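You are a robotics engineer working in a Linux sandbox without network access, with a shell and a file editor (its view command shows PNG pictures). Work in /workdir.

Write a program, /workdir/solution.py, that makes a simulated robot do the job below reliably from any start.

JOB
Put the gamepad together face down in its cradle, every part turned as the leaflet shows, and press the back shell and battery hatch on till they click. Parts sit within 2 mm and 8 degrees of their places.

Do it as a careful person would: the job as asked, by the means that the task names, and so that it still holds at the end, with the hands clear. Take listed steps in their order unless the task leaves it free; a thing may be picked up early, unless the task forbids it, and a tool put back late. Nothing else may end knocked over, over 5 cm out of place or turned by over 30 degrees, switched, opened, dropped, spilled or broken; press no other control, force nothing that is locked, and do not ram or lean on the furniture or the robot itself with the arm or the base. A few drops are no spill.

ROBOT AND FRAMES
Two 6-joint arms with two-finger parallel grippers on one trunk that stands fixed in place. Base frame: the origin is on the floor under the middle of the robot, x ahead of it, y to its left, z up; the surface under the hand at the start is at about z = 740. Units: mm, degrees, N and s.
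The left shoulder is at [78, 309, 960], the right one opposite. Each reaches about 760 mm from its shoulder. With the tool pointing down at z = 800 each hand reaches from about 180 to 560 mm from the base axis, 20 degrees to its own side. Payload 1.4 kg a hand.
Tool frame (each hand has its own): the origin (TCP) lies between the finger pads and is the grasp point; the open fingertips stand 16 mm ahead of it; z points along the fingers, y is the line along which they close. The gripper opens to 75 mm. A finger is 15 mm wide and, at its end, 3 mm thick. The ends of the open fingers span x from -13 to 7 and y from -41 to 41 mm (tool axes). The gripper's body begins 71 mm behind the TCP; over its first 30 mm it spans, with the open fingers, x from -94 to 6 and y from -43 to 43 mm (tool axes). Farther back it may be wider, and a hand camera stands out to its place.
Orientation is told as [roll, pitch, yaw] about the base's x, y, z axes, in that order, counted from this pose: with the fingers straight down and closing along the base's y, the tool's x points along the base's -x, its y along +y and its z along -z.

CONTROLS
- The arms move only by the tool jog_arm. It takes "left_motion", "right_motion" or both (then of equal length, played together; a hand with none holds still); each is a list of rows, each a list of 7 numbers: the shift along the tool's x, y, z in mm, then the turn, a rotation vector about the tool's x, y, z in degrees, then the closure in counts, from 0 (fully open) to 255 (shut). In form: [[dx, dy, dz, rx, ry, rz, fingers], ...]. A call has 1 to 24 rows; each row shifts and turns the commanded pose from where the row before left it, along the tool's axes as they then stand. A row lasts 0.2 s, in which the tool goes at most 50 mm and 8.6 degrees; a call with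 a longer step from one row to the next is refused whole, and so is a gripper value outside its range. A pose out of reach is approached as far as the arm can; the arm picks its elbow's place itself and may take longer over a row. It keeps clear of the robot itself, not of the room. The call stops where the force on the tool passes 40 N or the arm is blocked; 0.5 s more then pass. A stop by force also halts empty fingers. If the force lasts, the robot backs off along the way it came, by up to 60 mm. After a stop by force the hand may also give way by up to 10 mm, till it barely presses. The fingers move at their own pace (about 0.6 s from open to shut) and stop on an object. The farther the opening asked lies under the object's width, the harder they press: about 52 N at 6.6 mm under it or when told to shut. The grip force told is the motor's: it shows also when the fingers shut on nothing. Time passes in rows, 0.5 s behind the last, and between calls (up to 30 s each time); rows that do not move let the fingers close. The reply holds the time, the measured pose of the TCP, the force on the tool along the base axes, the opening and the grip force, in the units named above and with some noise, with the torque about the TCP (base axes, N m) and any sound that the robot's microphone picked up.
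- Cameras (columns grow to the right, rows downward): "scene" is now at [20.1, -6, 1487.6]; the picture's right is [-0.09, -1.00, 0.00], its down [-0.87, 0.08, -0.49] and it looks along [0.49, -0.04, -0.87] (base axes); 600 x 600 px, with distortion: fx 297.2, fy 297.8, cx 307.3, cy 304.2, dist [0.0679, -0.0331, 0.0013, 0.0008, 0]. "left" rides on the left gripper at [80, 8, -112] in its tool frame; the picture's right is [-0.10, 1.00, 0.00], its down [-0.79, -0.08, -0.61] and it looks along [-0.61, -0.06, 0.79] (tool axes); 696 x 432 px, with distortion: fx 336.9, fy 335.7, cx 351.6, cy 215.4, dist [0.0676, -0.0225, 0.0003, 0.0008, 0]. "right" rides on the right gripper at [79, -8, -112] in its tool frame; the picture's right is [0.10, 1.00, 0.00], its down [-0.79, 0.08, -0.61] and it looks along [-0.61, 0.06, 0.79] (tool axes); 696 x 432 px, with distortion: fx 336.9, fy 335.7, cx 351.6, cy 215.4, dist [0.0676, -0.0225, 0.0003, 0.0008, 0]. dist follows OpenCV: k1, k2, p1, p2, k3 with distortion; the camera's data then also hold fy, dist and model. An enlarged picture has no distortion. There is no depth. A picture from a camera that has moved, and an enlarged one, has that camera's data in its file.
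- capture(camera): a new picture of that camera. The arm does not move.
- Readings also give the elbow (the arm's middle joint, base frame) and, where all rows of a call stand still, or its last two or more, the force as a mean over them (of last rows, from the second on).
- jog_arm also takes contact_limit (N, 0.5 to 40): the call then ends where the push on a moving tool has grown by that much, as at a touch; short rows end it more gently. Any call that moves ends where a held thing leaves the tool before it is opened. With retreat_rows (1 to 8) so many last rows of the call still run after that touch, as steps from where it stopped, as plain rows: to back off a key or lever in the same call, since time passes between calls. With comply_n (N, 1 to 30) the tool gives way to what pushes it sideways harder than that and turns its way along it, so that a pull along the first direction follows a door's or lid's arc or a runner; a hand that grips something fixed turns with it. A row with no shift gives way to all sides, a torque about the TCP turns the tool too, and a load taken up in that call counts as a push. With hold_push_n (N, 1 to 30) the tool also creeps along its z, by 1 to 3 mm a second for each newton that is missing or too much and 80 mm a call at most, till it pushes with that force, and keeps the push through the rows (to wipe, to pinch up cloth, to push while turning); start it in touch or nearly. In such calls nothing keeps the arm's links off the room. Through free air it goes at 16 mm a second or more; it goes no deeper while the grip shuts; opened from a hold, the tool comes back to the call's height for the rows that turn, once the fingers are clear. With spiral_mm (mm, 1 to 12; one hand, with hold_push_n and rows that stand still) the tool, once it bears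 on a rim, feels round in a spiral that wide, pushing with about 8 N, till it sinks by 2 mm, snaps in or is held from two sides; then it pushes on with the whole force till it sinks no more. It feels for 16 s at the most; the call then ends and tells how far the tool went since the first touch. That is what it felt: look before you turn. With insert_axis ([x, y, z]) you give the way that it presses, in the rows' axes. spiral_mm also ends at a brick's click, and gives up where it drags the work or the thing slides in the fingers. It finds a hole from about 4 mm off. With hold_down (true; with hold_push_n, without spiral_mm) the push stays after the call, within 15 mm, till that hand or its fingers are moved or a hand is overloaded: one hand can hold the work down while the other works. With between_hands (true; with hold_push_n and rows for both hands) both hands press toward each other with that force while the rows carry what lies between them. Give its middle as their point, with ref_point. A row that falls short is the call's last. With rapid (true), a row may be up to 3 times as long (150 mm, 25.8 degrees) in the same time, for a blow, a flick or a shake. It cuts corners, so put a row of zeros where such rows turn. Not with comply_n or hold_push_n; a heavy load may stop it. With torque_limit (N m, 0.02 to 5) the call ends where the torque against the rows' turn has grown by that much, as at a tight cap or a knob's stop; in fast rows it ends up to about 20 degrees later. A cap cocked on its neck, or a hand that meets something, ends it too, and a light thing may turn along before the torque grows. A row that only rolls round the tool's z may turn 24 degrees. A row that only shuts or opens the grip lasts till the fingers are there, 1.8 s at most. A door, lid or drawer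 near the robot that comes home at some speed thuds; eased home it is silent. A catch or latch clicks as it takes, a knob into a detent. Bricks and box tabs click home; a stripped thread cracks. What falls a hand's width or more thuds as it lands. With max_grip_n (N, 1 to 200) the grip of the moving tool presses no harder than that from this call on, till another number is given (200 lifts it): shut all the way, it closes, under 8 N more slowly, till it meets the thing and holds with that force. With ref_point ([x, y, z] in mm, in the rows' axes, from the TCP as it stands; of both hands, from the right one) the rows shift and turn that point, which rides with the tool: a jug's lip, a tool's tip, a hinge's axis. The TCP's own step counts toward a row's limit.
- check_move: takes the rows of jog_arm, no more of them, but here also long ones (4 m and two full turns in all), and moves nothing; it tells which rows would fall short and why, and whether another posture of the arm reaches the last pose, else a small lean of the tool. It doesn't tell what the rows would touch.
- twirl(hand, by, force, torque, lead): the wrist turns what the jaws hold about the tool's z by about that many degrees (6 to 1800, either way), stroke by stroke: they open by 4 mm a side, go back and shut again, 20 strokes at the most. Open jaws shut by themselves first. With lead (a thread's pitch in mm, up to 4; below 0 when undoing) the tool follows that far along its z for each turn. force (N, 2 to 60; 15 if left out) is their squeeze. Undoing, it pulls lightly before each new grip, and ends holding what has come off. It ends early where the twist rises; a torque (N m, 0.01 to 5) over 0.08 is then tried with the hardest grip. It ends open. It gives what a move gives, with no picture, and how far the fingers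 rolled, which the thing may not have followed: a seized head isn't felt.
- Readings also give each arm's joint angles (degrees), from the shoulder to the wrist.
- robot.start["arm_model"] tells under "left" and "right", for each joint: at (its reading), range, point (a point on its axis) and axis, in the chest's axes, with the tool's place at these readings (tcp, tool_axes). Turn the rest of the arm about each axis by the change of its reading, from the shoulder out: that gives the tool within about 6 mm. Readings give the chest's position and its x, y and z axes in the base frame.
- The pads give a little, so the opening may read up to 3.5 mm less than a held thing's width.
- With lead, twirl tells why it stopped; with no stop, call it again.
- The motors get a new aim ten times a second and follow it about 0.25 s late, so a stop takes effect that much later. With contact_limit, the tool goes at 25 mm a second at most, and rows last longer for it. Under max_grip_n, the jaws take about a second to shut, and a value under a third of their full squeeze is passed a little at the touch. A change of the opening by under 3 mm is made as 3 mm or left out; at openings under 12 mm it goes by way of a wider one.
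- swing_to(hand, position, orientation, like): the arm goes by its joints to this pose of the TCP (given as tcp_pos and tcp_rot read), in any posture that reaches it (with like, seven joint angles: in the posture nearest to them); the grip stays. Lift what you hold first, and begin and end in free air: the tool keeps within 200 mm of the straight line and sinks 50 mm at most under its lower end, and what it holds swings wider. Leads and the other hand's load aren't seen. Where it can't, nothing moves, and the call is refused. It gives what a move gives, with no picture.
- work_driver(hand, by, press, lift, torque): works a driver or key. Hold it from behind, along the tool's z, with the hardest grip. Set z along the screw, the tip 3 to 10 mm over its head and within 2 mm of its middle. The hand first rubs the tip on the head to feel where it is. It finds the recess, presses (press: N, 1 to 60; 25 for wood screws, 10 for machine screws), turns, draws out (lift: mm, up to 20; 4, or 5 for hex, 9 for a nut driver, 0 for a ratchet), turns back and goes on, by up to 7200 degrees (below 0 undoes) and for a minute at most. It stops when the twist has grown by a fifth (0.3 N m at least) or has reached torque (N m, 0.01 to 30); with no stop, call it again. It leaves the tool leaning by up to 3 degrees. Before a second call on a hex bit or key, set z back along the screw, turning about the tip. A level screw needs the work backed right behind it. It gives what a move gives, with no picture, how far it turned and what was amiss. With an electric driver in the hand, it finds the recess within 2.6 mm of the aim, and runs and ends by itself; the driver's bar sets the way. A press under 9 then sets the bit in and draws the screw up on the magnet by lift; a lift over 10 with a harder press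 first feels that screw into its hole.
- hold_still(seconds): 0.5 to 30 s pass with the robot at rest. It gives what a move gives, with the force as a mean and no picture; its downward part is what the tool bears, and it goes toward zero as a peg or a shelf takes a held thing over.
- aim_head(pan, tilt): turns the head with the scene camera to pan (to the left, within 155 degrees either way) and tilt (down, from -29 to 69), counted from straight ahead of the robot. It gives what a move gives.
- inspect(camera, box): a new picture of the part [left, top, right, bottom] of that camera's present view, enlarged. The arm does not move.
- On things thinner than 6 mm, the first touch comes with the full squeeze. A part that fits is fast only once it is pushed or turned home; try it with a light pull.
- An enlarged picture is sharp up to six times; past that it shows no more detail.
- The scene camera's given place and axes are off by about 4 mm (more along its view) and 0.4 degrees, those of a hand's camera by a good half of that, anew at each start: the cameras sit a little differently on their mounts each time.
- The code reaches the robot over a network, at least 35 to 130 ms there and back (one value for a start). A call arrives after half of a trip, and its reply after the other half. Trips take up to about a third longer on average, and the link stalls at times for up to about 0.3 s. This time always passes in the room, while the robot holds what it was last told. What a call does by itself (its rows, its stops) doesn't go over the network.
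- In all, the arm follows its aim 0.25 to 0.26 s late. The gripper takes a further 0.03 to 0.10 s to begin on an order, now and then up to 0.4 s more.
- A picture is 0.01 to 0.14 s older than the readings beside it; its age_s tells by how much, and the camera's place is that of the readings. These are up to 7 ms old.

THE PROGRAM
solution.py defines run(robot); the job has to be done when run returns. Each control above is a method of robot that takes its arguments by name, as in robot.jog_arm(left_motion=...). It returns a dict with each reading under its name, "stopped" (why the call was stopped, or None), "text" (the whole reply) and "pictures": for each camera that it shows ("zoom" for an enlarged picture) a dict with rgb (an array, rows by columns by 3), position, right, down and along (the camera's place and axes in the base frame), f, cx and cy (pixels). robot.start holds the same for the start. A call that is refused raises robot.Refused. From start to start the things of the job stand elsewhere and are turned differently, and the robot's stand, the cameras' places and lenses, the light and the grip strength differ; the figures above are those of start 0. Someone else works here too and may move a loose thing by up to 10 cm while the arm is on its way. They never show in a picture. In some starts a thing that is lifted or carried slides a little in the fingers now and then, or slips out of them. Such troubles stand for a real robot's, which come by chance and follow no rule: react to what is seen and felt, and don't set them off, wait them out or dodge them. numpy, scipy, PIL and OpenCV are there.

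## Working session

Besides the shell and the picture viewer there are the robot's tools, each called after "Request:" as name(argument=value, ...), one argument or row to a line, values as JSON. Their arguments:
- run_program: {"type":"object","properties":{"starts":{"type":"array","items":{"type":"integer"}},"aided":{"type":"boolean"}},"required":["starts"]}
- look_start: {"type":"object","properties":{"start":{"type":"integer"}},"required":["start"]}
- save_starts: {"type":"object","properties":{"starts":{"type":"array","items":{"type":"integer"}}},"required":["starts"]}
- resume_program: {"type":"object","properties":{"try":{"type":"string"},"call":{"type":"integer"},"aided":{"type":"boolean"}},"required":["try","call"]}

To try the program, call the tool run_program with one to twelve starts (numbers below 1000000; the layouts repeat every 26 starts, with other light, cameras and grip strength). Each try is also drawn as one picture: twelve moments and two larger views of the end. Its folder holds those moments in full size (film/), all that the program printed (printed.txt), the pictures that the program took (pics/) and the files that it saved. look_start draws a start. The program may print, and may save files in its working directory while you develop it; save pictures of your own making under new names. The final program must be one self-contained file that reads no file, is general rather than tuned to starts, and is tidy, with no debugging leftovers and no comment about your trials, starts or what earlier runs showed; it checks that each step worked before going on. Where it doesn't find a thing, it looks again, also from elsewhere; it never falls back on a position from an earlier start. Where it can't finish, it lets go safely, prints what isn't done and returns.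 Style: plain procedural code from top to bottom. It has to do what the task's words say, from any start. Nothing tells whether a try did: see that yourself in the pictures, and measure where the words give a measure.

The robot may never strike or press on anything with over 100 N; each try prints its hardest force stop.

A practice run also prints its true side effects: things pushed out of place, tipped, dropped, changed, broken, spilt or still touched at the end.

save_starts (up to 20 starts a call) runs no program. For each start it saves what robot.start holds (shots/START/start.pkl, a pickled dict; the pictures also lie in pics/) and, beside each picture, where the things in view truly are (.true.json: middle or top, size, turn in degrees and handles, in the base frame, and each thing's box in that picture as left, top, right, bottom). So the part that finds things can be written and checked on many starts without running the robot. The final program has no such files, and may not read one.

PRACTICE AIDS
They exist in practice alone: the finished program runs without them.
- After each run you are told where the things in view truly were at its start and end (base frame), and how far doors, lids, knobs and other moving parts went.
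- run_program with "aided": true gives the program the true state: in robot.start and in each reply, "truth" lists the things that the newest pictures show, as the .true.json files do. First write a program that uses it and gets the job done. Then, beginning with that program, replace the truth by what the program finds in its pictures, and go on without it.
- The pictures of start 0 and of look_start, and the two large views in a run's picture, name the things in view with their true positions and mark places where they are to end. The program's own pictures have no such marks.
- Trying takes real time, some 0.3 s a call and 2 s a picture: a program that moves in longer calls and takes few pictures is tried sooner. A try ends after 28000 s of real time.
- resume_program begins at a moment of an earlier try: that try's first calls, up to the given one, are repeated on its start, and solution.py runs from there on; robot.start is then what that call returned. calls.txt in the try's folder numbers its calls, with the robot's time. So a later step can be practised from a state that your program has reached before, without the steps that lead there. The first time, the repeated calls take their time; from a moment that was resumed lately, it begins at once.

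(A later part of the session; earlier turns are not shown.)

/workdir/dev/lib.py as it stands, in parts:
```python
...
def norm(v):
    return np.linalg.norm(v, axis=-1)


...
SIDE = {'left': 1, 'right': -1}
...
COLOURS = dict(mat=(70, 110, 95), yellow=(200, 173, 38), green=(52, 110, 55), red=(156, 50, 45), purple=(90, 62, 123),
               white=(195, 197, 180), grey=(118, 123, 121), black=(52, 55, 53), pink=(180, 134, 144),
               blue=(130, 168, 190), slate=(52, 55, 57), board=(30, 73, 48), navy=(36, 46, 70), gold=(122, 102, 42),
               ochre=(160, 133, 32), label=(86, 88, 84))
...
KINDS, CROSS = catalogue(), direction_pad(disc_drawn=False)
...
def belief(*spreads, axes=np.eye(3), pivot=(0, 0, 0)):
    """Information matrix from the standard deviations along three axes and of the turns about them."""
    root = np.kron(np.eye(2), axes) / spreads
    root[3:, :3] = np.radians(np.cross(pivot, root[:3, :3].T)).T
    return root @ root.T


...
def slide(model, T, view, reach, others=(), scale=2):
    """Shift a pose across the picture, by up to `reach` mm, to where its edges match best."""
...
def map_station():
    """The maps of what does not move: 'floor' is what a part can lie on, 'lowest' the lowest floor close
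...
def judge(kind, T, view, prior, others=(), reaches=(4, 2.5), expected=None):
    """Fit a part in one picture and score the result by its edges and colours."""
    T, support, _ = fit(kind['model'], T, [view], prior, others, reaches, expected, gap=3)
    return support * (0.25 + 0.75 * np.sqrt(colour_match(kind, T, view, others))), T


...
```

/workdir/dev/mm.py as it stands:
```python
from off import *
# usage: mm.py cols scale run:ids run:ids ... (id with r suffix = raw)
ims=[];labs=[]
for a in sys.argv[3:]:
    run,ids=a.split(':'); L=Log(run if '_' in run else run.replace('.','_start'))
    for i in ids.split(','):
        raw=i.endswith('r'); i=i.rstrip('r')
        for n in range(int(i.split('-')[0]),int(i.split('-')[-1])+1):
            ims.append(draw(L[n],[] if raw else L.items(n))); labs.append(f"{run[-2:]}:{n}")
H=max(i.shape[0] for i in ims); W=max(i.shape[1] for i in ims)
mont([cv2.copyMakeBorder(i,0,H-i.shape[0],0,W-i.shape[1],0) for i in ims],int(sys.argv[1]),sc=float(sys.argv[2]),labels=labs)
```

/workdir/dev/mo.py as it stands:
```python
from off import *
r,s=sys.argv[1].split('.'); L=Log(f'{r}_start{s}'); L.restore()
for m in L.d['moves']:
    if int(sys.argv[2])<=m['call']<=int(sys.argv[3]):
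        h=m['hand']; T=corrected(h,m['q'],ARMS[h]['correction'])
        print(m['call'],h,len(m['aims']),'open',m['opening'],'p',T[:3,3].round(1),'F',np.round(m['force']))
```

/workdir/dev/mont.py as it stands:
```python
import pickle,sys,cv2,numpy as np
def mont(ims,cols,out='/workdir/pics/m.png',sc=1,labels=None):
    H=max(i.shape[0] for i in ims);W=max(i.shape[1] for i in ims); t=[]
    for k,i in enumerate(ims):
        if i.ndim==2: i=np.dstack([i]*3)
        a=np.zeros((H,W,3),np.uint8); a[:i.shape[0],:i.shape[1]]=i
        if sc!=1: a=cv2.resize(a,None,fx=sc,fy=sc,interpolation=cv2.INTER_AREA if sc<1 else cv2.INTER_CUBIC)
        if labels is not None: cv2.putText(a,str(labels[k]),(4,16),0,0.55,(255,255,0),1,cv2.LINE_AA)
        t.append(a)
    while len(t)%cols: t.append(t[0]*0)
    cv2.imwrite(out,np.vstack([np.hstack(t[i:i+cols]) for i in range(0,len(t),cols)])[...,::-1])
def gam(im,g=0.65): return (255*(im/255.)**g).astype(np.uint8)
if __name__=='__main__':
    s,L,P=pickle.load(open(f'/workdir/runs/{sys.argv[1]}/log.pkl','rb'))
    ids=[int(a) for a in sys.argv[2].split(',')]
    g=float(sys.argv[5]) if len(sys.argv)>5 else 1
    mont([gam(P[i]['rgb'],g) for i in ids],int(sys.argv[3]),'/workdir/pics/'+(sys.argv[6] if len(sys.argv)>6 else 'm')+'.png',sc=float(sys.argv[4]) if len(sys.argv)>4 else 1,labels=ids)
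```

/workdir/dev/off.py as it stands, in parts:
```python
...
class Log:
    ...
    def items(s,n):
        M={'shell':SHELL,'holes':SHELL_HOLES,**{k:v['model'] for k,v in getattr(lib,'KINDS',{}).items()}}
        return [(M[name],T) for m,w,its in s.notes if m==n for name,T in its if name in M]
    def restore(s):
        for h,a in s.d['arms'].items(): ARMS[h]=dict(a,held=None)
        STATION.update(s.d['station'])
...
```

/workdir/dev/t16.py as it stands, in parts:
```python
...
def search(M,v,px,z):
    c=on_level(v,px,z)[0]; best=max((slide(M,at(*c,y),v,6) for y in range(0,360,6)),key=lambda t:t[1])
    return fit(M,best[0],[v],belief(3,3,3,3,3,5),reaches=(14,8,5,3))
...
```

View /workdir/pics/m.png

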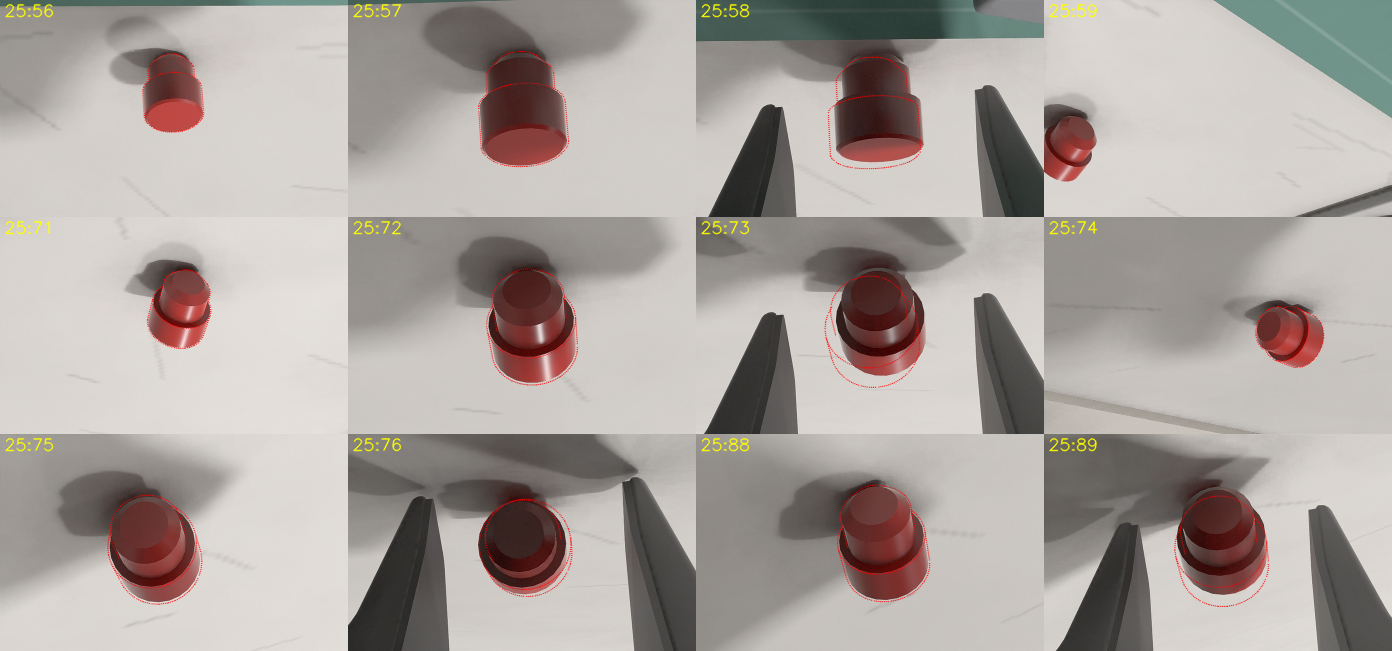

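```bash
cd /workdir/dev; cat > u2.py <<'EOF'
from off import *
rows=[]
for d in sorted(glob.glob('/workdir/runs/040_start*')):
    L=Log(d); L.restore(); map_station()
    ex=[(n,w,its) for n,w,its in L.notes if w[0] in('examine','before closing')]
    for (n,w,its),(n2,w2,its2) in zip(ex,ex[1:]):
        if w[0]=='examine' and w2[0]=='before closing':
            kind=KINDS[w[1]]; T=its[0][1]; out=[]
            for m in (n,n2):
                view=L[m]; sight=T[:3,3]-view['pose'][:3,3]; sight/=norm(sight)
                P=slide(kind['model'],T,view,4)[0] if m==n2 else T
                sc,P=judge(kind,P,view,belief(10,10,10,0.2,0.2,10),(),(10,5,3,2.5))
                out+=[(P-T)[:3,3]@sight,sc]
                if m==n: sl=np.degrees(np.arccos(-sight[2])); v1=view; P1=P
                else:
                    a,b=P1[:3,3]-v1['pose'][:3,3],P[:3,3]-view['pose'][:3,3]; a/=norm(a); b/=norm(b)
                    t=np.linalg.lstsq(np.c_[a,-b],view['pose'][:3,3]-v1['pose'][:3,3],rcond=None)[0][0]
                    tri=t-norm(T[:3,3]-v1['pose'][:3,3])
            h=view['camera']; reach=norm(T[:2,3]-[60,300*SIDE[h]])
            rows.append((d[-2:],n,w[1],sl,reach,*out,tri))
pickle.dump(rows,open('u2.pkl','wb'))
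import collections
for lo,hi in((0,35),(35,55),(55,90)):
    print('slant',lo,hi)
    G=collections.defaultdict(list)
    for r in rows:
        if lo<=r[3]<hi and r[6]>0.4: G['button' if r[2].split()[0] in COLOURS else r[2]].append((r[5],r[9],r[5]-r[9]))
    for k,v in G.items(): v=np.array(v); print('  ',k,len(v),'size: med',np.median(v[:,0]).round(1),'sd',v[:,0].std().round(1),'tri',np.median(v[:,1]).round(1),v[:,1].std().round(1),'diff',np.median(v[:,2]).round(1),v[:,2].std().round(1))
for r in rows:
    if r[3]>55 and r[0]!='25' or r[0]=='25' and r[1]<80: print(r[:3],np.array(r[3:]))
EOF
python3 u2.py
```

```text
slant 0 35
   button 45 size: med -1.3 sd 2.1 tri 3.4 9.2 diff -4.9 9.6
   menu button 19 size: med -0.9 sd 1.4 tri 5.4 21.7 diff -6.0 22.3
   small pad 7 size: med -1.0 sd 0.5 tri 3.1 5.0 diff -4.1 5.3
   motor 18 size: med -0.9 sd 0.6 tri 5.1 6.0 diff -6.1 6.4
   back shell 14 size: med -0.2 sd 0.6 tri 0.8 5.2 diff -0.7 5.3
   cell 19 size: med -0.4 sd 0.7 tri -0.4 7.9 diff -0.8 8.3
   hatch 8 size: med -0.2 sd 0.6 tri 4.1 5.6 diff -3.9 5.9
   shoulder button 14 size: med -0.9 sd 0.9 tri 3.3 12.6 diff -4.8 12.5
   large pad 9 size: med -1.2 sd 0.5 tri 7.7 3.4 diff -8.7 3.7
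   circuit board 1 size: med 0.3 sd 0.0 tri 3.8 0.0 diff -3.5 0.0
slant 35 55
   menu button 9 size: med -1.1 sd 1.0 tri 4.0 4.7 diff -3.6 5.0
   button 16 size: med -1.5 sd 1.1 tri 1.5 4.2 diff -2.9 4.8
   direction pad 15 size: med -1.6 sd 1.0 tri 4.5 5.4 diff -5.9 5.3
   shoulder button 14 size: med -1.4 sd 1.1 tri 5.5 5.2 diff -7.2 6.1
   large pad 13 size: med -2.0 sd 0.8 tri 7.6 5.7 diff -9.9 6.2
   small pad 8 size: med 0.1 sd 1.3 tri -0.3 3.1 diff 0.8 3.8
   motor 7 size: med -0.7 sd 2.1 tri 2.8 4.2 diff -3.6 4.9
   circuit board 8 size: med 0.5 sd 0.3 tri 2.5 4.4 diff -1.9 4.5
   back shell 8 size: med -0.1 sd 0.8 tri -1.0 5.3 diff 0.9 4.8
   cell 5 size: med 0.2 sd 0.4 tri -0.3 2.7 diff 1.0 2.8
   hatch 3 size: med -1.3 sd 0.5 tri 8.0 8.2 diff -9.3 8.5
slant 55 90
   button 14 size: med 5.7 sd 3.8 tri 3.4 6.5 diff -0.0 6.3
   menu button 4 size: med -3.4 sd 1.5 tri 6.5 6.1 diff -11.2 6.2
   motor 1 size: med 2.2 sd 0.0 tri -0.3 0.0 diff 2.4 0.0
   shoulder button 3 size: med 2.1 sd 2.2 tri 3.5 5.7 diff -1.4 7.9
   large pad 2 size: med 0.1 sd 0.7 tri 3.9 2.8 diff -3.8 3.5
   cell 1 size: med -0.9 sd 0.0 tri 2.8 0.0 diff -3.7 0.0
   small pad 1 size: med 1.1 sd 0.0 tri -2.8 0.0 diff 4.0 0.0
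   circuit board 1 size: med 0.8 sd 0.0 tri -1.4 0.0 diff 2.1 0.0
('25', 39, 'yellow button') [  6.14 562.33   1.58   0.86   0.89   0.83   9.37]
('25', 48, 'green button') [ 26.1  308.49  -1.97   0.65  -1.33   0.37   8.45]
('25', 57, 'red button') [ 60.75 626.05   3.99   0.6    2.55   0.46   3.49]
('25', 72, 'red button') [ 65.07 659.65   5.89   0.63   5.69   0.54   6.95]
('25', 75, 'red button') [ 64.29 672.31   5.88   0.65   6.3    0.38   0.01]
('26', 75, 'menu button') [ 66.08 653.66  -4.71   0.52  -5.41   0.28  11.26]
('27', 43, 'green button') [ 66.96 557.42   0.22   0.51  -0.29   0.29   1.39]
('27', 48, 'green button') [ 75.79 342.09   1.78   0.28  -3.33   0.12  31.05]
('27', 168, 'motor') [ 61.19 552.54   2.17   0.65   1.98   0.57  -0.27]
('28', 108, 'menu button') [ 76.27 454.    -4.64   0.44  -4.88   0.31   1.82]
('29', 47, 'yellow button') [ 77.09 344.72  -3.05   0.47   0.09   0.39 -17.45]
('29', 145, 'shoulder button') [ 58.83 583.64  -2.42   0.66  -3.35   0.58  13.91]
('30', 125, 'white button') [ 60.48 613.44   0.02   0.62   2.02   0.33   3.2 ]
('30', 153, 'shoulder button') [ 66.29 600.47   2.56   0.6    0.93   0.47   0.73]
('30', 200, 'large pad') [ 57.41 507.27   0.78   0.75   0.84   0.52   1.13]
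('40', 109, 'red button') [ 70.19 479.81   0.45   0.41   0.47   0.37   2.46]
('49', 84, 'menu button') [ 71.84 315.11  -1.32   0.46  -1.53   0.26   1.78]
('49', 98, 'menu button') [ 58.19 599.49  -2.11   0.49  -3.68   0.33  15.73]
('49', 266, 'cell') [ 61.6  580.1   -0.86   0.7   -0.89   0.56   2.8 ]
('50', 51, 'red button') [ 71.61 412.51  -2.08   0.43   0.1    0.25  12.9 ]
('50', 134, 'shoulder button') [ 66.26 643.95   2.11   0.56   1.     0.48   3.47]
('50', 183, 'large pad') [ 57.62 546.55  -0.61   0.69  -0.73   0.59   6.7 ]
('50', 197, 'small pad') [ 61.53 614.04   1.12   0.65   1.62   0.53  -2.84]
('50', 256, 'circuit board') [ 55.36 635.98   0.75   0.6    1.     0.54  -1.37]
```

```bash
cd /workdir; cut -c1-230 runs/040_start50/notes.txt | sed -n '/STEP back/,$p' | grep -v "step\|sink" | head -90
```

```text
c920 STEP back shell
c922   flat scores=[0.53] free=0.51 tilt=[-1.31 2.15 0] dz=[1.74] chosen=749.96
c922 examine back shell #264 score=0.51 off=[-1.41 -2.58 -0.54 -0.12 0.5 -0.08] T=[632.77 -257.14 749.96 0.06 0.29 -3.85] up=[-0.01 0 1]
c922 plan back shell right True cost=6.98 pick=3.11 lift=1.29 width=55.30 q=[4.02 62.28 57.47 32.77 91.31 5] lean=[-24.71 0.05]
c925   flat scores=[0.57] free=0.47 tilt=[-0.13 1.19 0] dz=[-0.15] chosen=749.85
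c925 examine back shell #265 score=0.47 off=[1.27 -0.35 -0.11 -0.07 0.08 0.06] T=[634.04 -257.49 749.85 -0.01 0.37 -3.79] up=[-0.01 -0 1]
c925 plan back shell right True cost=6.85 pick=2.98 lift=1.29 width=55.30 q=[3.99 62.78 56.5 33.32 91.33 4.89] lean=[-24.63 -0.03]
c930 before closing #266 off=[-0.48 -0.06 -1.03 -0.12 0.08 -0.04] gap=68.60
c931 closed 54.40 55.30 force=26.00
c933 held #267 score=0.55 off=[-0.21 -0.13 1.17 -0.19 -0 -0.15] free=0.55 slid=[-0.23 -0.13 1.21 -0.23 0.01 -0.18]
c933 insert back shell cost=3.82 lift=0.00 q=[32.81 52.29 71.18 32.15 100.59 27.94] slant=56.93
c935 base #268 support=0.50 off=[0.91 -2.16 0.3 0 -0.02 0.08] total=[1.07 -1.78 0.3 0 -0.02 0.63]
c935 held #268 score=0.55 off=[-0.15 -0.14 1.1 -0.19 -0 -0.13] free=0.34 slid=[3.48 0.17 -2.08 -0.33 -2.96 -0.22]
c935 observed [-3.36 1.55 12.41 -0.2 0.44 -0.05]
c937 base #269 support=0.49 off=[1.79 -0.73 0.74 0.06 0.14 -0.02] total=[2.86 -2.52 0.74 0.06 0.14 0.62]
c937 held #269 score=0.55 off=[-0.2 -0.17 1.16 -0.35 0.01 -0.27] free=0.46 slid=[1.26 -0.09 -0.24 -0.73 -1.48 -0.54]
c937 observed [-0.96 1.57 7.18 0.38 -0.51 0.33]
c943 base #270 support=0.51 off=[-0.36 0.53 0.54 -0.13 -0.02 0.07] total=[2.5 -1.99 0.54 -0.14 -0.02 0.68]
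c943 held #270 score=0.53 off=[-0.21 -0.15 1.16 -0.32 0.01 -0.25] free=0.45 slid=[1.33 -0.02 -0.31 -0.56 -1.43 -0.44]
c943 observed [0.57 0.48 8.59 0.36 -0.6 0.13]
c949 dipped [0.95 0.85 5.09 0.44 -0.65 0.17]
c953 base #271 support=0.42 off=[-0.52 -0.06 -0.67 0.15 -0.04 -0.06] total=[1.98 -2.04 -0.67 0.15 -0.04 0.62]
c953 held #271 score=0.52 off=[0.14 -0.15 0.91 -0.37 1.16 -0.21] free=0.42 slid=[1.7 0.03 -0.7 -1.03 -0.61 -0.74]
c953 observed [2.4 1.85 4.9 0.4 0.23 0.23]
c953 BLOCKED beside=3.03 height=4.90
c956 base #272 support=0.52 off=[-0.83 -0.26 0.39 0.04 0.16 -0.01] total=[1.16 -2.31 0.39 0.04 0.16 0.61]
c956 held #272 score=0.54 off=[0.26 -0.17 0.78 -0.14 0.95 0.05] free=0.54 slid=[0.24 -0.21 0.8 -0.2 0.98 0.02]
c956 observed [0.08 1.3 3.17 0.12 -0.36 -0.21]
c958 base #273 support=0.52 off=[0.03 0.19 0.94 0.07 0.21 -0.01] total=[1.19 -2.12 0.94 0.07 0.21 0.6]
c958 held #273 score=0.54 off=[0.26 -0.19 0.79 -0.07 0.93 0.16] free=0.54 slid=[0.26 -0.22 0.8 -0.09 0.93 0.16]
c958 observed [0.13 0.16 3.25 -0.19 -0.52 -0.17]
c959 dipped [-0 0.05 2.28 -0.24 -0.43 -0.17]
c963 base #274 support=0.51 off=[1.1 -0.56 0.3 -0.04 0.05 0.02] total=[2.29 -2.68 0.3 -0.04 0.05 0.62]
c963 held #274 score=0.55 off=[0.39 -0.19 0.74 -0.17 1.36 0.16] free=0.55 slid=[0.36 -0.2 0.79 -0.22 1.4 0.1]
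c963 observed [-0.37 1.14 1.46 0.09 -0.06 -0.15]
c966 press right cost=3.61 lift=3.01 q=[23.1 54.73 68.62 49 77.88 111.27] lean=[10 0]
c972 pushed 20 tool=[511.51 -30.38 793.24 -119.44 -121.03 -13.54]
c973 pushed 25 tool=[512.07 -29.4 790.82 -118.16 -119.84 -14.48]
c974 pushed 30 tool=[512.64 -28.67 786.07 -116.51 -118.63 -15.13]
c975 risen tool=[511.46 -29.06 804.94 -116.05 -118.37 -14.62]
c976 NOT DONE
c980 examine back shell #275 score=0.20 off=[6.94 22.32 -12.19 2.58 0.93 32.22] T=[528.45 -6.78 757.56 2.63 0.93 32.79] up=[-0 0.05 1]
c983 examine back shell #276 score=0.16 off=[-14.03 10.3 -4.76 3.58 0.16 77.2] T=[507.48 -18.8 765 3.63 0.17 77.77] up=[0.03 0.05 1]
c993 candidate back shell #285 score=0.16 T=[398.81 -337.59 756.33 6.41 1.58 177.89] colour=0.15
c994 candidate back shell #286 score=0.07 T=[496.63 -43.62 767.6 -5.06 4.83 -9.2] colour=0.23
c995 candidate back shell #287 score=0.16 T=[454.78 -339.77 765.24 3.18 -10.77 -115.11] colour=0.26
c996 candidate back shell #288 score=0.12 T=[404.65 280.57 757.99 -0.36 -0.84 -179.65] colour=0.10
c997 candidate back shell #289 score=0.07 T=[474.04 28.95 761.18 -5.42 -1.11 76.83] colour=0.14
c998 candidate back shell #290 score=0.11 T=[496.77 -164.54 760.66 7.73 -0.09 -134.77] colour=0.10
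c999 candidate back shell #291 score=0.11 T=[807.41 -484.93 744.36 -6.25 1.11 123.14] colour=0.12
c1000 candidate back shell #292 score=0.08 T=[492.8 -39.05 773.28 5.14 1.96 -3.75] colour=0.22
c1001 candidate back shell #293 score=0.10 T=[759.76 -453.78 745.61 3.55 -4.03 -137.52] colour=0.15
c1002 candidate back shell #294 score=0.00 T=[522.26 -28.09 763.79 -3.43 0.53 -0.89] colour=0.20
c1003 candidate back shell #295 score=0.07 T=[465.65 34.67 764.91 -2.36 4.2 63.24] colour=0.15
c1004 candidate back shell #296 score=0.00 T=[519.43 -27.14 769.54 -5.09 -4.22 -1.74] colour=0.22
c1005 candidate back shell #297 score=0.16 T=[397.07 131.3 763.02 -3.4 6 -1.8] colour=0.11
c1005 candidate hatch #280 score=0.75 T=[462.47 -349.34 758.55 -0.21 0.35 66.31] colour=0.96
c1005 candidate cell #279 score=0.82 T=[486.9 -232.75 757.36 -18.34 -5.56 -152.57] colour=0.87
c1005 candidate cell #279 score=0.75 T=[518.77 -162.77 757.27 0.44 0.21 39.96] colour=0.85
c1014 candidate back shell #306 score=0.19 T=[522.26 -25.4 763.28 2.98 1.09 2.7] colour=0.20
c1015 candidate back shell #307 score=0.15 T=[499.1 -25.43 769.99 -2.09 -1.92 6.49] colour=0.21
c1016 candidate back shell #308 score=0.16 T=[404.86 -336.84 756.31 -7.09 4.92 -178.01] colour=0.20
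c1017 candidate back shell #309 score=0.16 T=[455.56 -339.66 764.15 4.18 -9.96 -114.16] colour=0.25
c1018 candidate back shell #310 score=0.12 T=[403.95 280.17 758.95 -0.86 -0.04 -179.15] colour=0.11
c1019 candidate back shell #311 score=0.16 T=[499.91 -24.13 778.06 3.97 -7.22 8.42] colour=0.22
c1020 candidate back shell #312 score=0.11 T=[461.77 -85.71 767.58 5.33 -1.26 -69.64] colour=0.19
c1021 candidate back shell #313 score=0.11 T=[474.17 27.5 761.95 -7.1 -1.72 67.01] colour=0.14
c1022 candidate back shell #314 score=0.18 T=[523.26 -27.45 762.38 -2.39 0.74 -0.17] colour=0.20
c1023 candidate back shell #315 score=0.11 T=[456.38 -352.01 756.91 -1.98 5.82 -108.2] colour=0.27
c1024 candidate back shell #316 score=0.11 T=[762 -435.43 755.34 -3.01 -1.55 21.82] colour=0.15
c1025 candidate back shell #317 score=0.11 T=[758.78 -451.51 747.39 5.01 -5 -135.63] colour=0.16
c1026 candidate back shell #318 score=0.16 T=[397.1 131.72 763.02 -3.43 5.95 -1.86] colour=0.11
c1049 candidate back shell #322 score=0.29 T=[507.59 -333.8 762.15 -9.86 -2.43 82.81] colour=0.79
c1049 candidate back shell #324 score=0.13 T=[758.52 -368.03 754.94 -8 14.96 146.89] colour=0.15
c1049 candidate back shell #326 score=0.29 T=[713.85 -363.42 758.97 8.82 -0.19 -91.5] colour=0.73
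c1049 candidate back shell #320 score=0.11 T=[475.52 -71.5 763.8 -5.65 -10.34 145.11] colour=0.17
c1049 candidate back shell #320 score=0.20 T=[457.68 -338.52 753.1 -2.44 -0.95 67.04] colour=0.23
c1049 candidate back shell #320 score=0.16 T=[514.81 -15.52 772.56 6.75 -3.96 5.72] colour=0.22
c1049 candidate back shell #322 score=0.20 T=[533.68 -350.62 771.91 -5.91 -13.62 79.37] colour=0.62
c1049 candidate back shell #320 score=0.17 T=[520.76 -28.18 762.82 0.28 2.32 0.64] colour=0.19
c1049 candidate back shell #320 score=0.12 T=[488.06 -1.38 772.4 -6.24 -0.51 21.4] colour=0.18
c1049 candidate back shell #325 score=0.14 T=[663.05 -275.1 760.48 -7.02 3.3 -33.51] colour=0.50
c1049 candidate back shell #322 score=0.33 T=[771.87 -398.16 749.8 1.64 -9.55 177.47] colour=0.97
c1049 candidate back shell #321 score=0.27 T=[479.99 -124.1 764.26 -2.52 -9.74 108.93] colour=0.75
c1049 candidate back shell #320 score=0.21 T=[453.8 -330.76 764.93 20.65 18.06 -108.03] colour=0.50
c1052 examine back shell #327 score=0.23 off=[-8.57 7.07 3.05 0.83 2.46 4.83] T=[763.29 -391.08 752.84 -5.86 10.67 -177.15] up=[0.06 -0.12 0.99]
c1055 examine back shell #328 score=0.15 off=[9.01 16.61 0.53 -2.11 9.24 -143.54] T=[780.87 -381.55 750.33 1.47 -1.19 33.86] up=[0.03 0.02 1]
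c1065 candidate back shell #337 score=0.16 T=[410.41 -338.41 752.91 0.42 4.89 0.16] colour=0.19
c1066 candidate back shell #338 score=0.06 T=[497.49 -43.58 767 -4.62 4.69 -9.49] colour=0.22
c1067 candidate back shell #339 score=0.16 T=[454.39 -339.84 765.72 2.63 -11.11 -115.71] colour=0.26
```

```bash
cd /workdir/dev; python3 mo.py 040.50 963 980; ls ../runs/040_start50/film; python3 mm.py 2 1 040.50:274,275r,276r,286r
```

```text
964 right 3 open 58.4 p [515.  -28.8 799.6] F [-4. -2.  3.]
965 right 7 open 58.4 p [514.4 -28.8 827.4] F [-0. -1. -3.]
966 right 1 open 75.0 p [515.  -28.4 829.3] F [-1. -1. -4.]
967 right 22 open 75.0 p [512.9 -34.3 825.4] F [-5. -1.  1.]
968 right 1 open 0.2 p [512.3 -34.6 825.2] F [-5. -2. -0.]
969 right 7 open 0.2 p [512.2 -33.7 811.5] F [ 0. -1.  3.]
970 right 4 open 0.2 p [512.  -33.8 812.6] F [ 2. -0.  0.]
971 right 8 open 0.2 p [512.4 -33.7 800.8] F [-0. -0.  3.]
972 right 20 open 0.2 p [511.5 -30.4 793.2] F [-7. -7. 20.]
973 right 20 open 0.2 p [512.1 -29.4 790.8] F [-8. -9. 27.]
974 right 20 open 0.2 p [512.6 -28.7 786.1] F [ -9. -12.  31.]
976 right 1 open 9.6 p [509.8 -29.7 806. ] F [ 0. -1. -3.]
978 right 29 open 9.8 p [481.  -53.1 942.3] F [ 0. -0. -3.]
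979 right 1 open 9.8 p [481.8 -52.7 943.9] F [8. 4. 1.]
00_0s.png
01_56s.png
02_120s.png
03_177s.png
04_289s.png
05_451s.png
06_694s.png
07_911s.png
08_1125s.png
09_1322s.png
10_1624s.png
11_1986s.png
```

View /workdir/runs/040_start50/film.png

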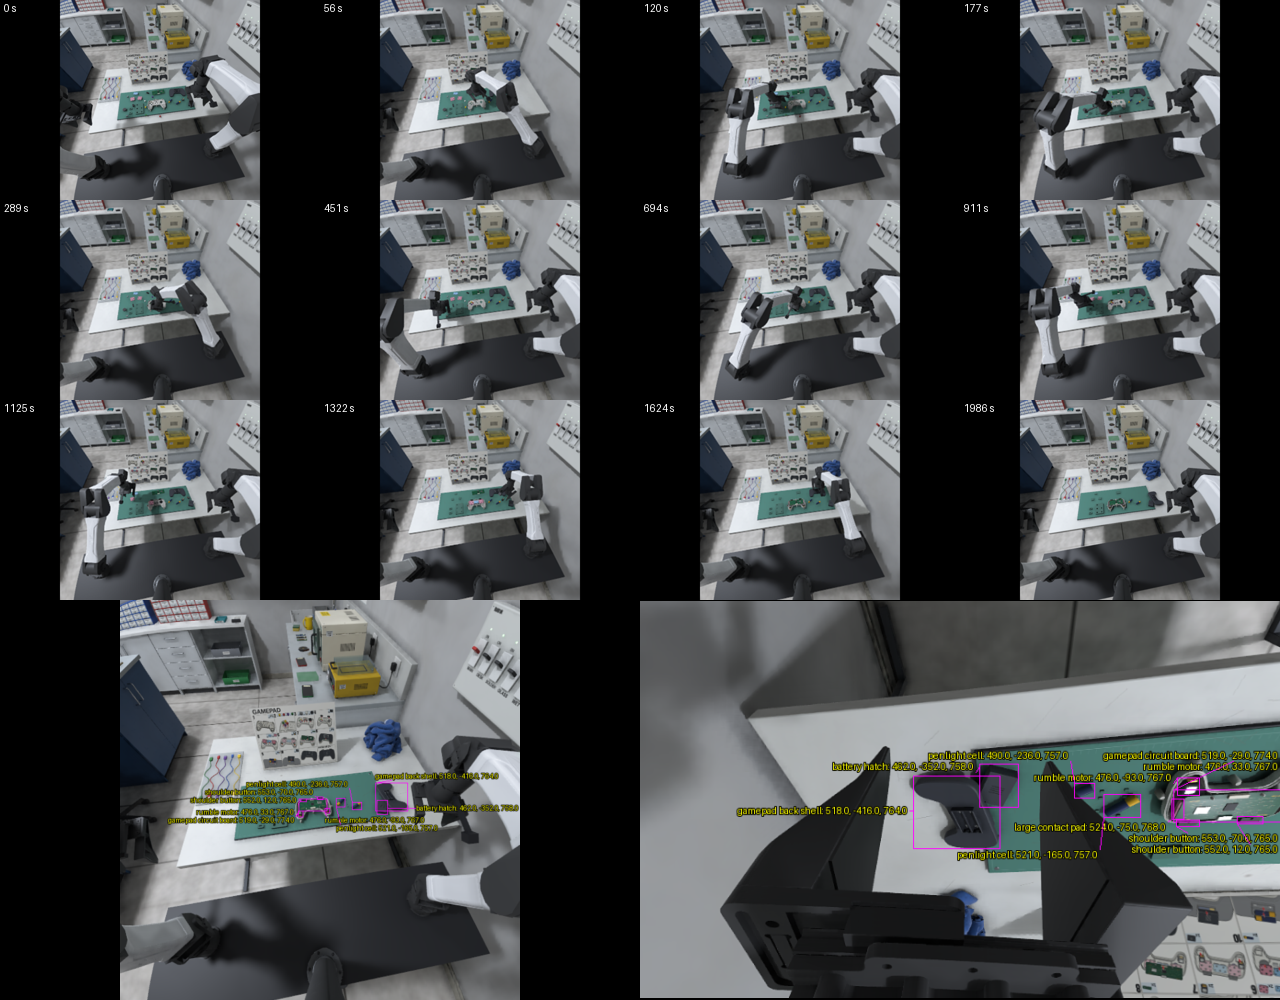

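```bash
cd /workdir; for s in 26 27 28 29 30 31 32 39 40 49 50; do echo "== $s"; sed -n '/STEP back/,$p' runs/040_start$s/notes.txt | grep -a "press \|pushed\|risen\|heard\|STOPPED\|STEP hatch" | sed -E 's/tool=\[([-0-9.]+ [-0-9.]+ [-0-9.]+) .*/\1/; s/cost=[0-9.]+ //; s/c[0-9]+ //' | cut -c1-110 | tr '\n' ';' | sed 's/press/\npress/g'; echo; done
```

```text
== 26

press left lift=3.70 q=[-39.5 61.35 52.32 55.17 102.54 46.7] lean=[-15 0];pushed 20 460.55 -29.57 796.23;pushed 25 460.64 -29.8 794.71;STOPPED stopped in row 13 (left hand): the force on the tool passed its limit at 40 N (the readings are from a;pushed 30 460.94 -29.88 800.2;risen 463.78 -32.65 824.68;
press left lift=3.70 q=[-39.57 61.89 51.07 55.86 102.53 46.63] lean=[-15 0];pushed 20 459.96 -30.35 796.89;pushed 25 460.2 -30.52 795.18;pushed 30 460.52 -30.78 793.68;risen 464.51 -34.9 820.86;
press right lift=3.50 q=[28 51.46 73.61 52.49 86.66 105.04] lean=[5 0];pushed 20 459.03 -31.96 794.73;TEXT ['heard: snap', 'stops so far: 1, the hardest at 40 N'];pushed 25 458.46 -31.88 792.9;risen 455.91 -34.11 806.42;STEP hatch;
press right lift=2.66 q=[41.78 54.59 63.28 60.38 96.85 -91.26] lean=[5 0];TEXT ['heard: snap', 'stops so far: 1, the hardest at 40 N'];pushed 20 465.08 -30.15 810.94;risen 465.25 -30.69 828.04;
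== 27

press right lift=1.82 q=[48.57 44.37 85.3 47.87 91.71 -44.67] lean=[0 0];pushed 20 360.67 -31 795.04;TEXT ['heard: snap'];pushed 25 360.32 -30.55 793.11;risen 359.14 -32.14 809.39;STEP hatch;
press right lift=2.74 q=[34.96 39.49 90.87 48.13 86.54 76.67] lean=[5 0];TEXT ['heard: snap'];pushed 20 369.92 -32.19 810.77;risen 368.77 -32.8 828.17;
== 28
STOPPED stopped in row 7 (right hand): the held thing left the tool; the commanded pose is now the measured on;
press left lift=2.08 q=[-45.76 40.9 92.62 46.52 87.38 45.66] lean=[5 0];pushed 20 363.46 70.98 794.41;TEXT ['heard: snap'];pushed 25 363.13 70.71 792.74;risen 361.01 73.37 809.68;STEP hatch;
press left lift=2.34 q=[-29.37 34.53 99.28 44.13 95.69 -72.8] lean=[5 0];TEXT ['heard: snap'];pushed 20 374.37 73.07 810.85;risen 373.12 73.65 828.84;
== 29

press left lift=3.25 q=[-40.68 60.27 54.14 53.04 100.62 50.49] lean=[-15 0];pushed 20 460.93 -29.36 794.26;TEXT ['heard: snap'];pushed 25 460.36 -28.94 791.77;risen 461.96 -30.63 811.08;STEP hatch;
press right lift=2.98 q=[40.05 57.08 61.12 64.4 96.87 -90.17] lean=[10 0];TEXT ['heard: snap'];pushed 20 467.18 -30.59 811.44;risen 466.6 -31.33 825.37;
== 30

press right lift=2.98 q=[30.19 55.62 64.34 60.87 84.1 -55.12] lean=[-5 0];pushed 20 459.71 -76.97 797.75;pushed 25 460.27 -77.75 797.08;pushed 30 459.36 -78.55 792.69;risen 459.17 -78.98 808.25;
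press right lift=3.01 q=[18.51 46.7 84.78 49.29 78.95 113.31] lean=[10 0];pushed 20 456.35 -79.66 796.09;TEXT ['heard: snap'];pushed 25 456.22 -80.27 794.63;risen 452.43 -81.53 809.33;STEP hatch;
press right lift=2.87 q=[31.99 49.96 71.82 61.55 88.21 -98.45] lean=[0 0];TEXT ['heard: snap'];pushed 20 464.09 -77.2 811.87;risen 464.63 -77.01 827.57;
== 31

press left lift=2.61 q=[-44.79 42.03 90.75 49.2 87.72 47.33] lean=[5 0];pushed 20 366.3 65.51 794.27;TEXT ['heard: snap'];pushed 25 365.72 65.72 792.9;risen 364.54 67.34 810.39;STEP hatch;
press left lift=1.88 q=[-46.1 35.67 97.5 46.6 86.47 76.06] lean=[5 0];TEXT ['heard: snap'];pushed 20 373.22 65.64 810.83;risen 372.77 66.97 830.17;
== 32

press left lift=2.98 q=[-40.57 50.92 73.08 52.5 95.71 49.97] lean=[-5 0];pushed 20 413.9 26.83 796.27;pushed 25 414.11 26.91 795;pushed 30 413.56 27.38 791.26;risen 412.49 29.03 807.42;
press left lift=3.12 q=[-42.15 55.93 64.32 59.6 92 48.51] lean=[0 0];pushed 20 414.85 24 796.52;pushed 25 415.05 23.68 795.66;pushed 30 414.4 24.24 792.61;risen 414.57 24.28 810.53;
press right lift=3.02 q=[42.81 55.61 64.09 55.71 82.19 -46.67] lean=[-10 0];pushed 20 411.79 25.71 796.36;TEXT ['heard: snap'];pushed 25 411.73 25.21 794.47;risen 412.59 26.23 811.49;STEP hatch;
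press left lift=2.61 q=[-44.92 47.61 76.96 55.23 87.06 90.74] lean=[5 0];TEXT ['heard: snap'];pushed 20 418.41 25.79 810.92;risen 417.48 27.1 825.09;
== 39

press left lift=3.05 q=[-47.41 60.6 54.19 52.64 101.09 45.75] lean=[-15 0];pushed 20 417.58 -75.08 795.7;TEXT ['heard: snap'];pushed 25 417.4 -74.77 793.51;risen 418.6 -76.42 811.13;STEP hatch;
press right lift=2.88 q=[23.34 41.79 87.54 51.39 84.29 83.21] lean=[5 0];TEXT ['heard: snap'];pushed 20 424.09 -78.45 811.23;risen 422.39 -79.04 827.32;
== 40

press left lift=2.91 q=[-51.94 57.72 60 56.17 97.18 37.75] lean=[-10 0];pushed 20 362.81 -76.85 796.69;pushed 25 362.96 -76.98 796;TEXT ['heard: snap'];pushed 30 362.77 -76.23 792.56;risen 362.51 -76.28 808.78;STEP hatch;
press right lift=2.73 q=[43.54 36.15 97.31 49.49 94.52 -71.3] lean=[5 0];TEXT ['heard: snap'];pushed 20 371 -75.3 812.58;risen 369.46 -76.71 830.85;
== 49

press left lift=2.56 q=[-33.73 51.97 71.11 52.17 94.72 56.05] lean=[-5 0];pushed 20 456.98 68.39 794.58;TEXT ['heard: snap'];pushed 25 457.07 69.36 792.41;risen 456.14 70.05 808.5;STEP hatch;
press left lift=2.72 q=[-37.52 51.36 69.77 57.5 85.64 82.36] lean=[5 0];TEXT ['heard: snap'];pushed 20 464.99 67.22 810.26;risen 466.01 66.96 828.27;
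== 50

press right lift=3.01 q=[23.1 54.73 68.62 49 77.88 111.27] lean=[10 0];pushed 20 511.51 -30.38 793.24;pushed 25 512.07 -29.4 790.82;pushed 30 512.64 -28.67 786.07;risen 511.46 -29.06 804.94;
```

```bash
cd /workdir; python3 - <<'EOF'
import glob,re
for f in sorted(glob.glob('runs/040_start*/notes.txt')):
    t=open(f).read()
    if 'STEP back' not in t: continue
    t=t[t.index('STEP back'):]
    t=t[:t.index('STEP cell')] if 'STEP cell' in t else t
    print('==',f[5:16]); last={}
    for l in t.splitlines():
        w=l.split(); k=w[1] if len(w)>1 else ''
        last[k]=l
        if k=='plan': hand=w[4]
        if k=='insert': print('  ',hand,l[l.index('cost'):][:110], last['plan'][last['plan'].index('width'):][:11])
        if k=='BLOCKED': print('     B',last['observed'])
        if k=='press': print('     R',last['observed'],'| base',re.search(r'#\d+ support=\S+',last['base']).group(),re.search(r'total=.*',last['base']).group(),'| held',re.search(r'score=\S+ off=\[.*?\]',last['held']).group())
        if k in('SEATED','NOT'): print('    ',l)
EOF
```

```text
== 040_start26
   right cost=1.62 lift=0.00 q=[35.75 49.11 76.38 36.99 103.1 36.6] slant=51.97 width=55.30
     B c769 observed [1.91 1.26 8.61 0.88 0.72 0.06]
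     c770 NOT DONE
   right cost=1.34 lift=0.00 q=[35.76 57.13 60.62 54.47 84.09 -51.13] slant=42.16 width=37.30
     R c812 observed [-0.18 0.12 1.81 -0.12 0.17 -0.09] | base #234 support=0 total=[2.61 -1 0 0 -0 -0.78] | held score=0.55 off=[0.23 0.16 0.75 -0.53 0.62 0.03]
     c826 NOT DONE
   left cost=6.23 lift=0.00 q=[-40.92 56.57 62.13 43.85 77.58 -41.85] slant=52.93 width=55.30
     R c854 observed [-1.09 0.33 2.06 -0.4 -0.27 0.21] | base #242 support=0.63 total=[3.48 -2.55 1.06 -0.06 0.18 -0.5] | held score=0.46 off=[-1.26 -0.25 1.15 0.41 1.25 0.11]
     c867 NOT DONE
   left cost=6.60 lift=0.00 q=[-37.29 59.06 57.61 48.77 107.4 48.11] slant=52.89 width=37.30
     B c896 observed [0.42 0.51 4.49 -0.13 -0.02 -0.09]
     B c910 observed [0.91 -1.13 4.48 -0.25 -0.17 0.01]
     B c923 observed [0.94 -1.73 5.15 -0.21 -0.06 -0.06]
     B c941 observed [1.6 -0.01 5.4 -0.23 -0.61 0.2]
     B c956 observed [2.13 -0.93 5.53 -0.34 -0.29 0.33]
     B c969 observed [-0.01 -0.65 4.97 -0.32 -0.31 -0.09]
     c970 NOT DONE
   left cost=10.34 lift=0.00 q=[-40.8 58.81 58.09 45.74 78.78 -40.39] slant=52.12 width=55.30
     R c1011 observed [-0.58 1.32 1.27 0.22 0.36 -0.1] | base #274 support=0.48 total=[1.48 -1.2 -0.42 0.01 -0.08 -0.4] | held score=0.50 off=[0.47 -0.21 -0.06 -0.21 0.19 -0.96]
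     c1027 SEATED
== 040_start27
   right cost=0.67 lift=0.00 q=[40.56 42.58 88.02 42.99 94.53 37.18] slant=37.04 width=55.30
     R c701 observed [0.15 0.41 1.15 0.01 0.32 -0.22] | base #210 support=0.65 total=[-0.6 0.72 -0.08 -0.03 -0.03 0.42] | held score=0.54 off=[0.21 -0.31 -0.07 0.03 0.06 -0.23]
     c714 SEATED
== 040_start28
     c794 NOT DONE
   right cost=1.04 lift=0.00 q=[50.86 54.35 66.32 50.27 81.83 -36.12] slant=42.14 width=37.30
     R c832 observed [0.45 0.22 0.92 0.05 0.3 -0.07] | base #248 support=0 total=[0.01 -0.68 0 -0 0 -0.15] | held score=0.51 off=[0.9 -0.05 -0.13 -0.28 0.31 -0.77]
     c846 SEATED
== 040_start29
   right cost=2.04 lift=0.00 q=[29.19 53.84 68.52 49.92 69.09 -53.68] slant=52.97 width=37.30
     R c738 observed [-0.42 -0.01 1.22 -0.02 0.03 -0.02] | base #237 support=0 total=[-0.01 -0.25 0 0 0 -0.72] | held score=0.57 off=[-0.67 -0.02 0.29 0.11 0.92 0.14]
     c752 SEATED
== 040_start30
     c824 NOT DONE
   right cost=1.13 lift=0.00 q=[26.42 54.87 66.14 54.04 93.53 30.95] slant=41.94 width=55.30
     B c863 observed [-1.35 0.74 1.63 -0.25 0.16 -0.44]
     B c876 observed [1.94 -1.67 5.21 0.09 -0.21 0.01]
     R c895 observed [-0.7 -0.18 1.9 0.09 0.01 0.18] | base #276 support=0.62 total=[3.77 0.96 1.18 0.04 0.25 0.1] | held score=0.57 off=[0.18 -0.15 -0.28 -0.73 0.93 -0.24]
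     c908 NOT DONE
   right cost=5.26 lift=0.00 q=[28.11 54.85 66.14 57.27 79.63 -55.73] slant=42.19 width=37.30
     B c939 observed [0.64 0.1 4.98 -0.23 0.11 0.05]
     B c958 observed [0.24 -0.14 4.76 -0.04 -0.09 -0.11]
     B c972 observed [0.49 0.66 4.72 -0.47 -0.18 -0.01]
     R c981 observed [-0.82 -1.57 1.39 -0.03 0.19 0.06] | base #293 support=0 total=[1.25 0.25 0 0 -0 0.21] | held score=0.50 off=[0.25 -0.1 0.21 -0.38 0.19 -0.58]
     c994 SEATED
== 040_start31
   right cost=1.15 lift=0.00 q=[48.27 54.96 64.83 53.51 95.42 54.12] slant=42.15 width=55.30
     R c692 observed [0.08 0.23 1.43 -0.3 0.28 -0.17] | base #212 support=0.69 total=[0.5 -0.28 -0.17 0.06 0.01 -0.17] | held score=0.50 off=[-0 -0.12 -0.13 -0.47 0.49 -0.48]
     c705 SEATED
== 040_start32
   right cost=1.26 lift=0.00 q=[41.28 53.31 68.86 48.73 99.42 42.06] slant=47.16 width=55.30
     R c654 observed [0.67 0.39 1.87 0.01 0.1 -0.16] | base #212 support=0.60 total=[1.81 0.56 0.46 0.03 0.15 -0.02] | held score=0.58 off=[-0.27 -0.11 -0.73 -0.63 0.34 -0.91]
     c667 NOT DONE
   left cost=4.90 lift=0.00 q=[-34.95 54.24 67.51 54.49 89.04 -34.63] slant=36.97 width=55.30
     B c699 observed [0.53 -0.27 6.34 -0.47 2.04 0.14]
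     B c718 observed [3.22 0.33 2.48 -0.41 -0.23 -0.41]
     B c737 observed [-1.56 -0.16 3.26 0.71 -0.24 -0.3]
     R c752 observed [-1.03 0.56 2.55 -0.06 -0.25 -0.02] | base #229 support=0.59 total=[3.67 -3 0.71 -0.01 0.13 -0.23] | held score=0.59 off=[0.94 -0.09 -0.38 0.13 2.29 0.9]
     c766 NOT DONE
   left cost=4.89 lift=0.00 q=[-39.87 52.96 69.71 53.07 96.64 51.19] slant=38.21 width=37.30
     B c807 observed [-0.6 -0.59 3.27 0.64 -0.36 0.06]
     B c821 observed [0.96 -0.92 5.25 -0.09 -0.02 0.13]
     B c832 observed [1.01 -2.39 5.68 -0.1 -0.27 0.4]
     B c847 observed [0.68 0.17 5.61 0.05 -0.03 0.05]
     B c862 observed [1.2 -0.38 5.19 0.23 0.08 0.05]
     B c872 observed [-0.05 -0.7 5.14 -0.02 -0.36 0.08]
     c873 NOT DONE
   left cost=8.93 lift=0.00 q=[-40.03 54.1 67.66 54.91 96.29 51.35] slant=37.34 width=37.30
     B c918 observed [0.92 -0.54 5.39 0.43 -0.12 0]
     B c933 observed [1.18 -1.19 5.68 0.05 -0.44 0.03]
     B c945 observed [1.5 -3.17 5.59 0.36 0.37 0.13]
     R c962 observed [-0.39 0.74 1.45 -0.11 0.03 -0.14] | base #270 support=0 total=[1.28 -0.63 0 0 -0 -0.42] | held score=0.66 off=[0.7 -0.19 -1.45 0.18 1.31 0.07]
     c974 SEATED
== 040_start39
   right cost=0.73 lift=0.00 q=[38.33 51.74 74.19 57.46 93.97 -52.14] slant=26.32 width=37.30
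     R c715 observed [-0.59 -1.01 0.99 -0.17 0.22 0.09] | base #213 support=0 total=[0.17 1.23 0 0 -0 -0.07] | held score=0.50 off=[-1.79 -0.08 -0.26 0.18 -0.03 0.11]
     c729 SEATED
== 040_start40
   right cost=0.58 lift=0.00 q=[41.45 43.78 88.52 52.55 93.26 -43.41] slant=27.32 width=37.30
     R c949 observed [-0.07 -0.07 1.32 -0.24 0.23 0.12] | base #264 support=0 total=[0.05 -0.09 0 -0 -0 -0.15] | held score=0.48 off=[-0.05 0.1 -0.37 -0.18 0.19 0.11]
     c963 SEATED
== 040_start49
   right cost=7.96 lift=0.00 q=[45.05 67.48 42.41 54.63 109.68 42.2] slant=57.06 width=55.30
     R c878 observed [0.35 -0.13 1.46 -0.04 0.02 0.92] | base #250 support=0.70 total=[0.09 -1.51 -0.63 0.15 0.07 -0.54] | held score=0.45 off=[0.06 -0.21 -0.5 -0.93 0.56 -0.87]
     c890 SEATED
== 040_start50
   right cost=3.82 lift=0.00 q=[32.81 52.29 71.18 32.15 100.59 27.94] slant=56.93 width=55.30
     B c953 observed [2.4 1.85 4.9 0.4 0.23 0.23]
     R c963 observed [-0.37 1.14 1.46 0.09 -0.06 -0.15] | base #274 support=0.51 total=[2.29 -2.68 0.3 -0.04 0.05 0.62] | held score=0.55 off=[0.39 -0.19 0.74 -0.17 1.36 0.16]
     c976 NOT DONE
```

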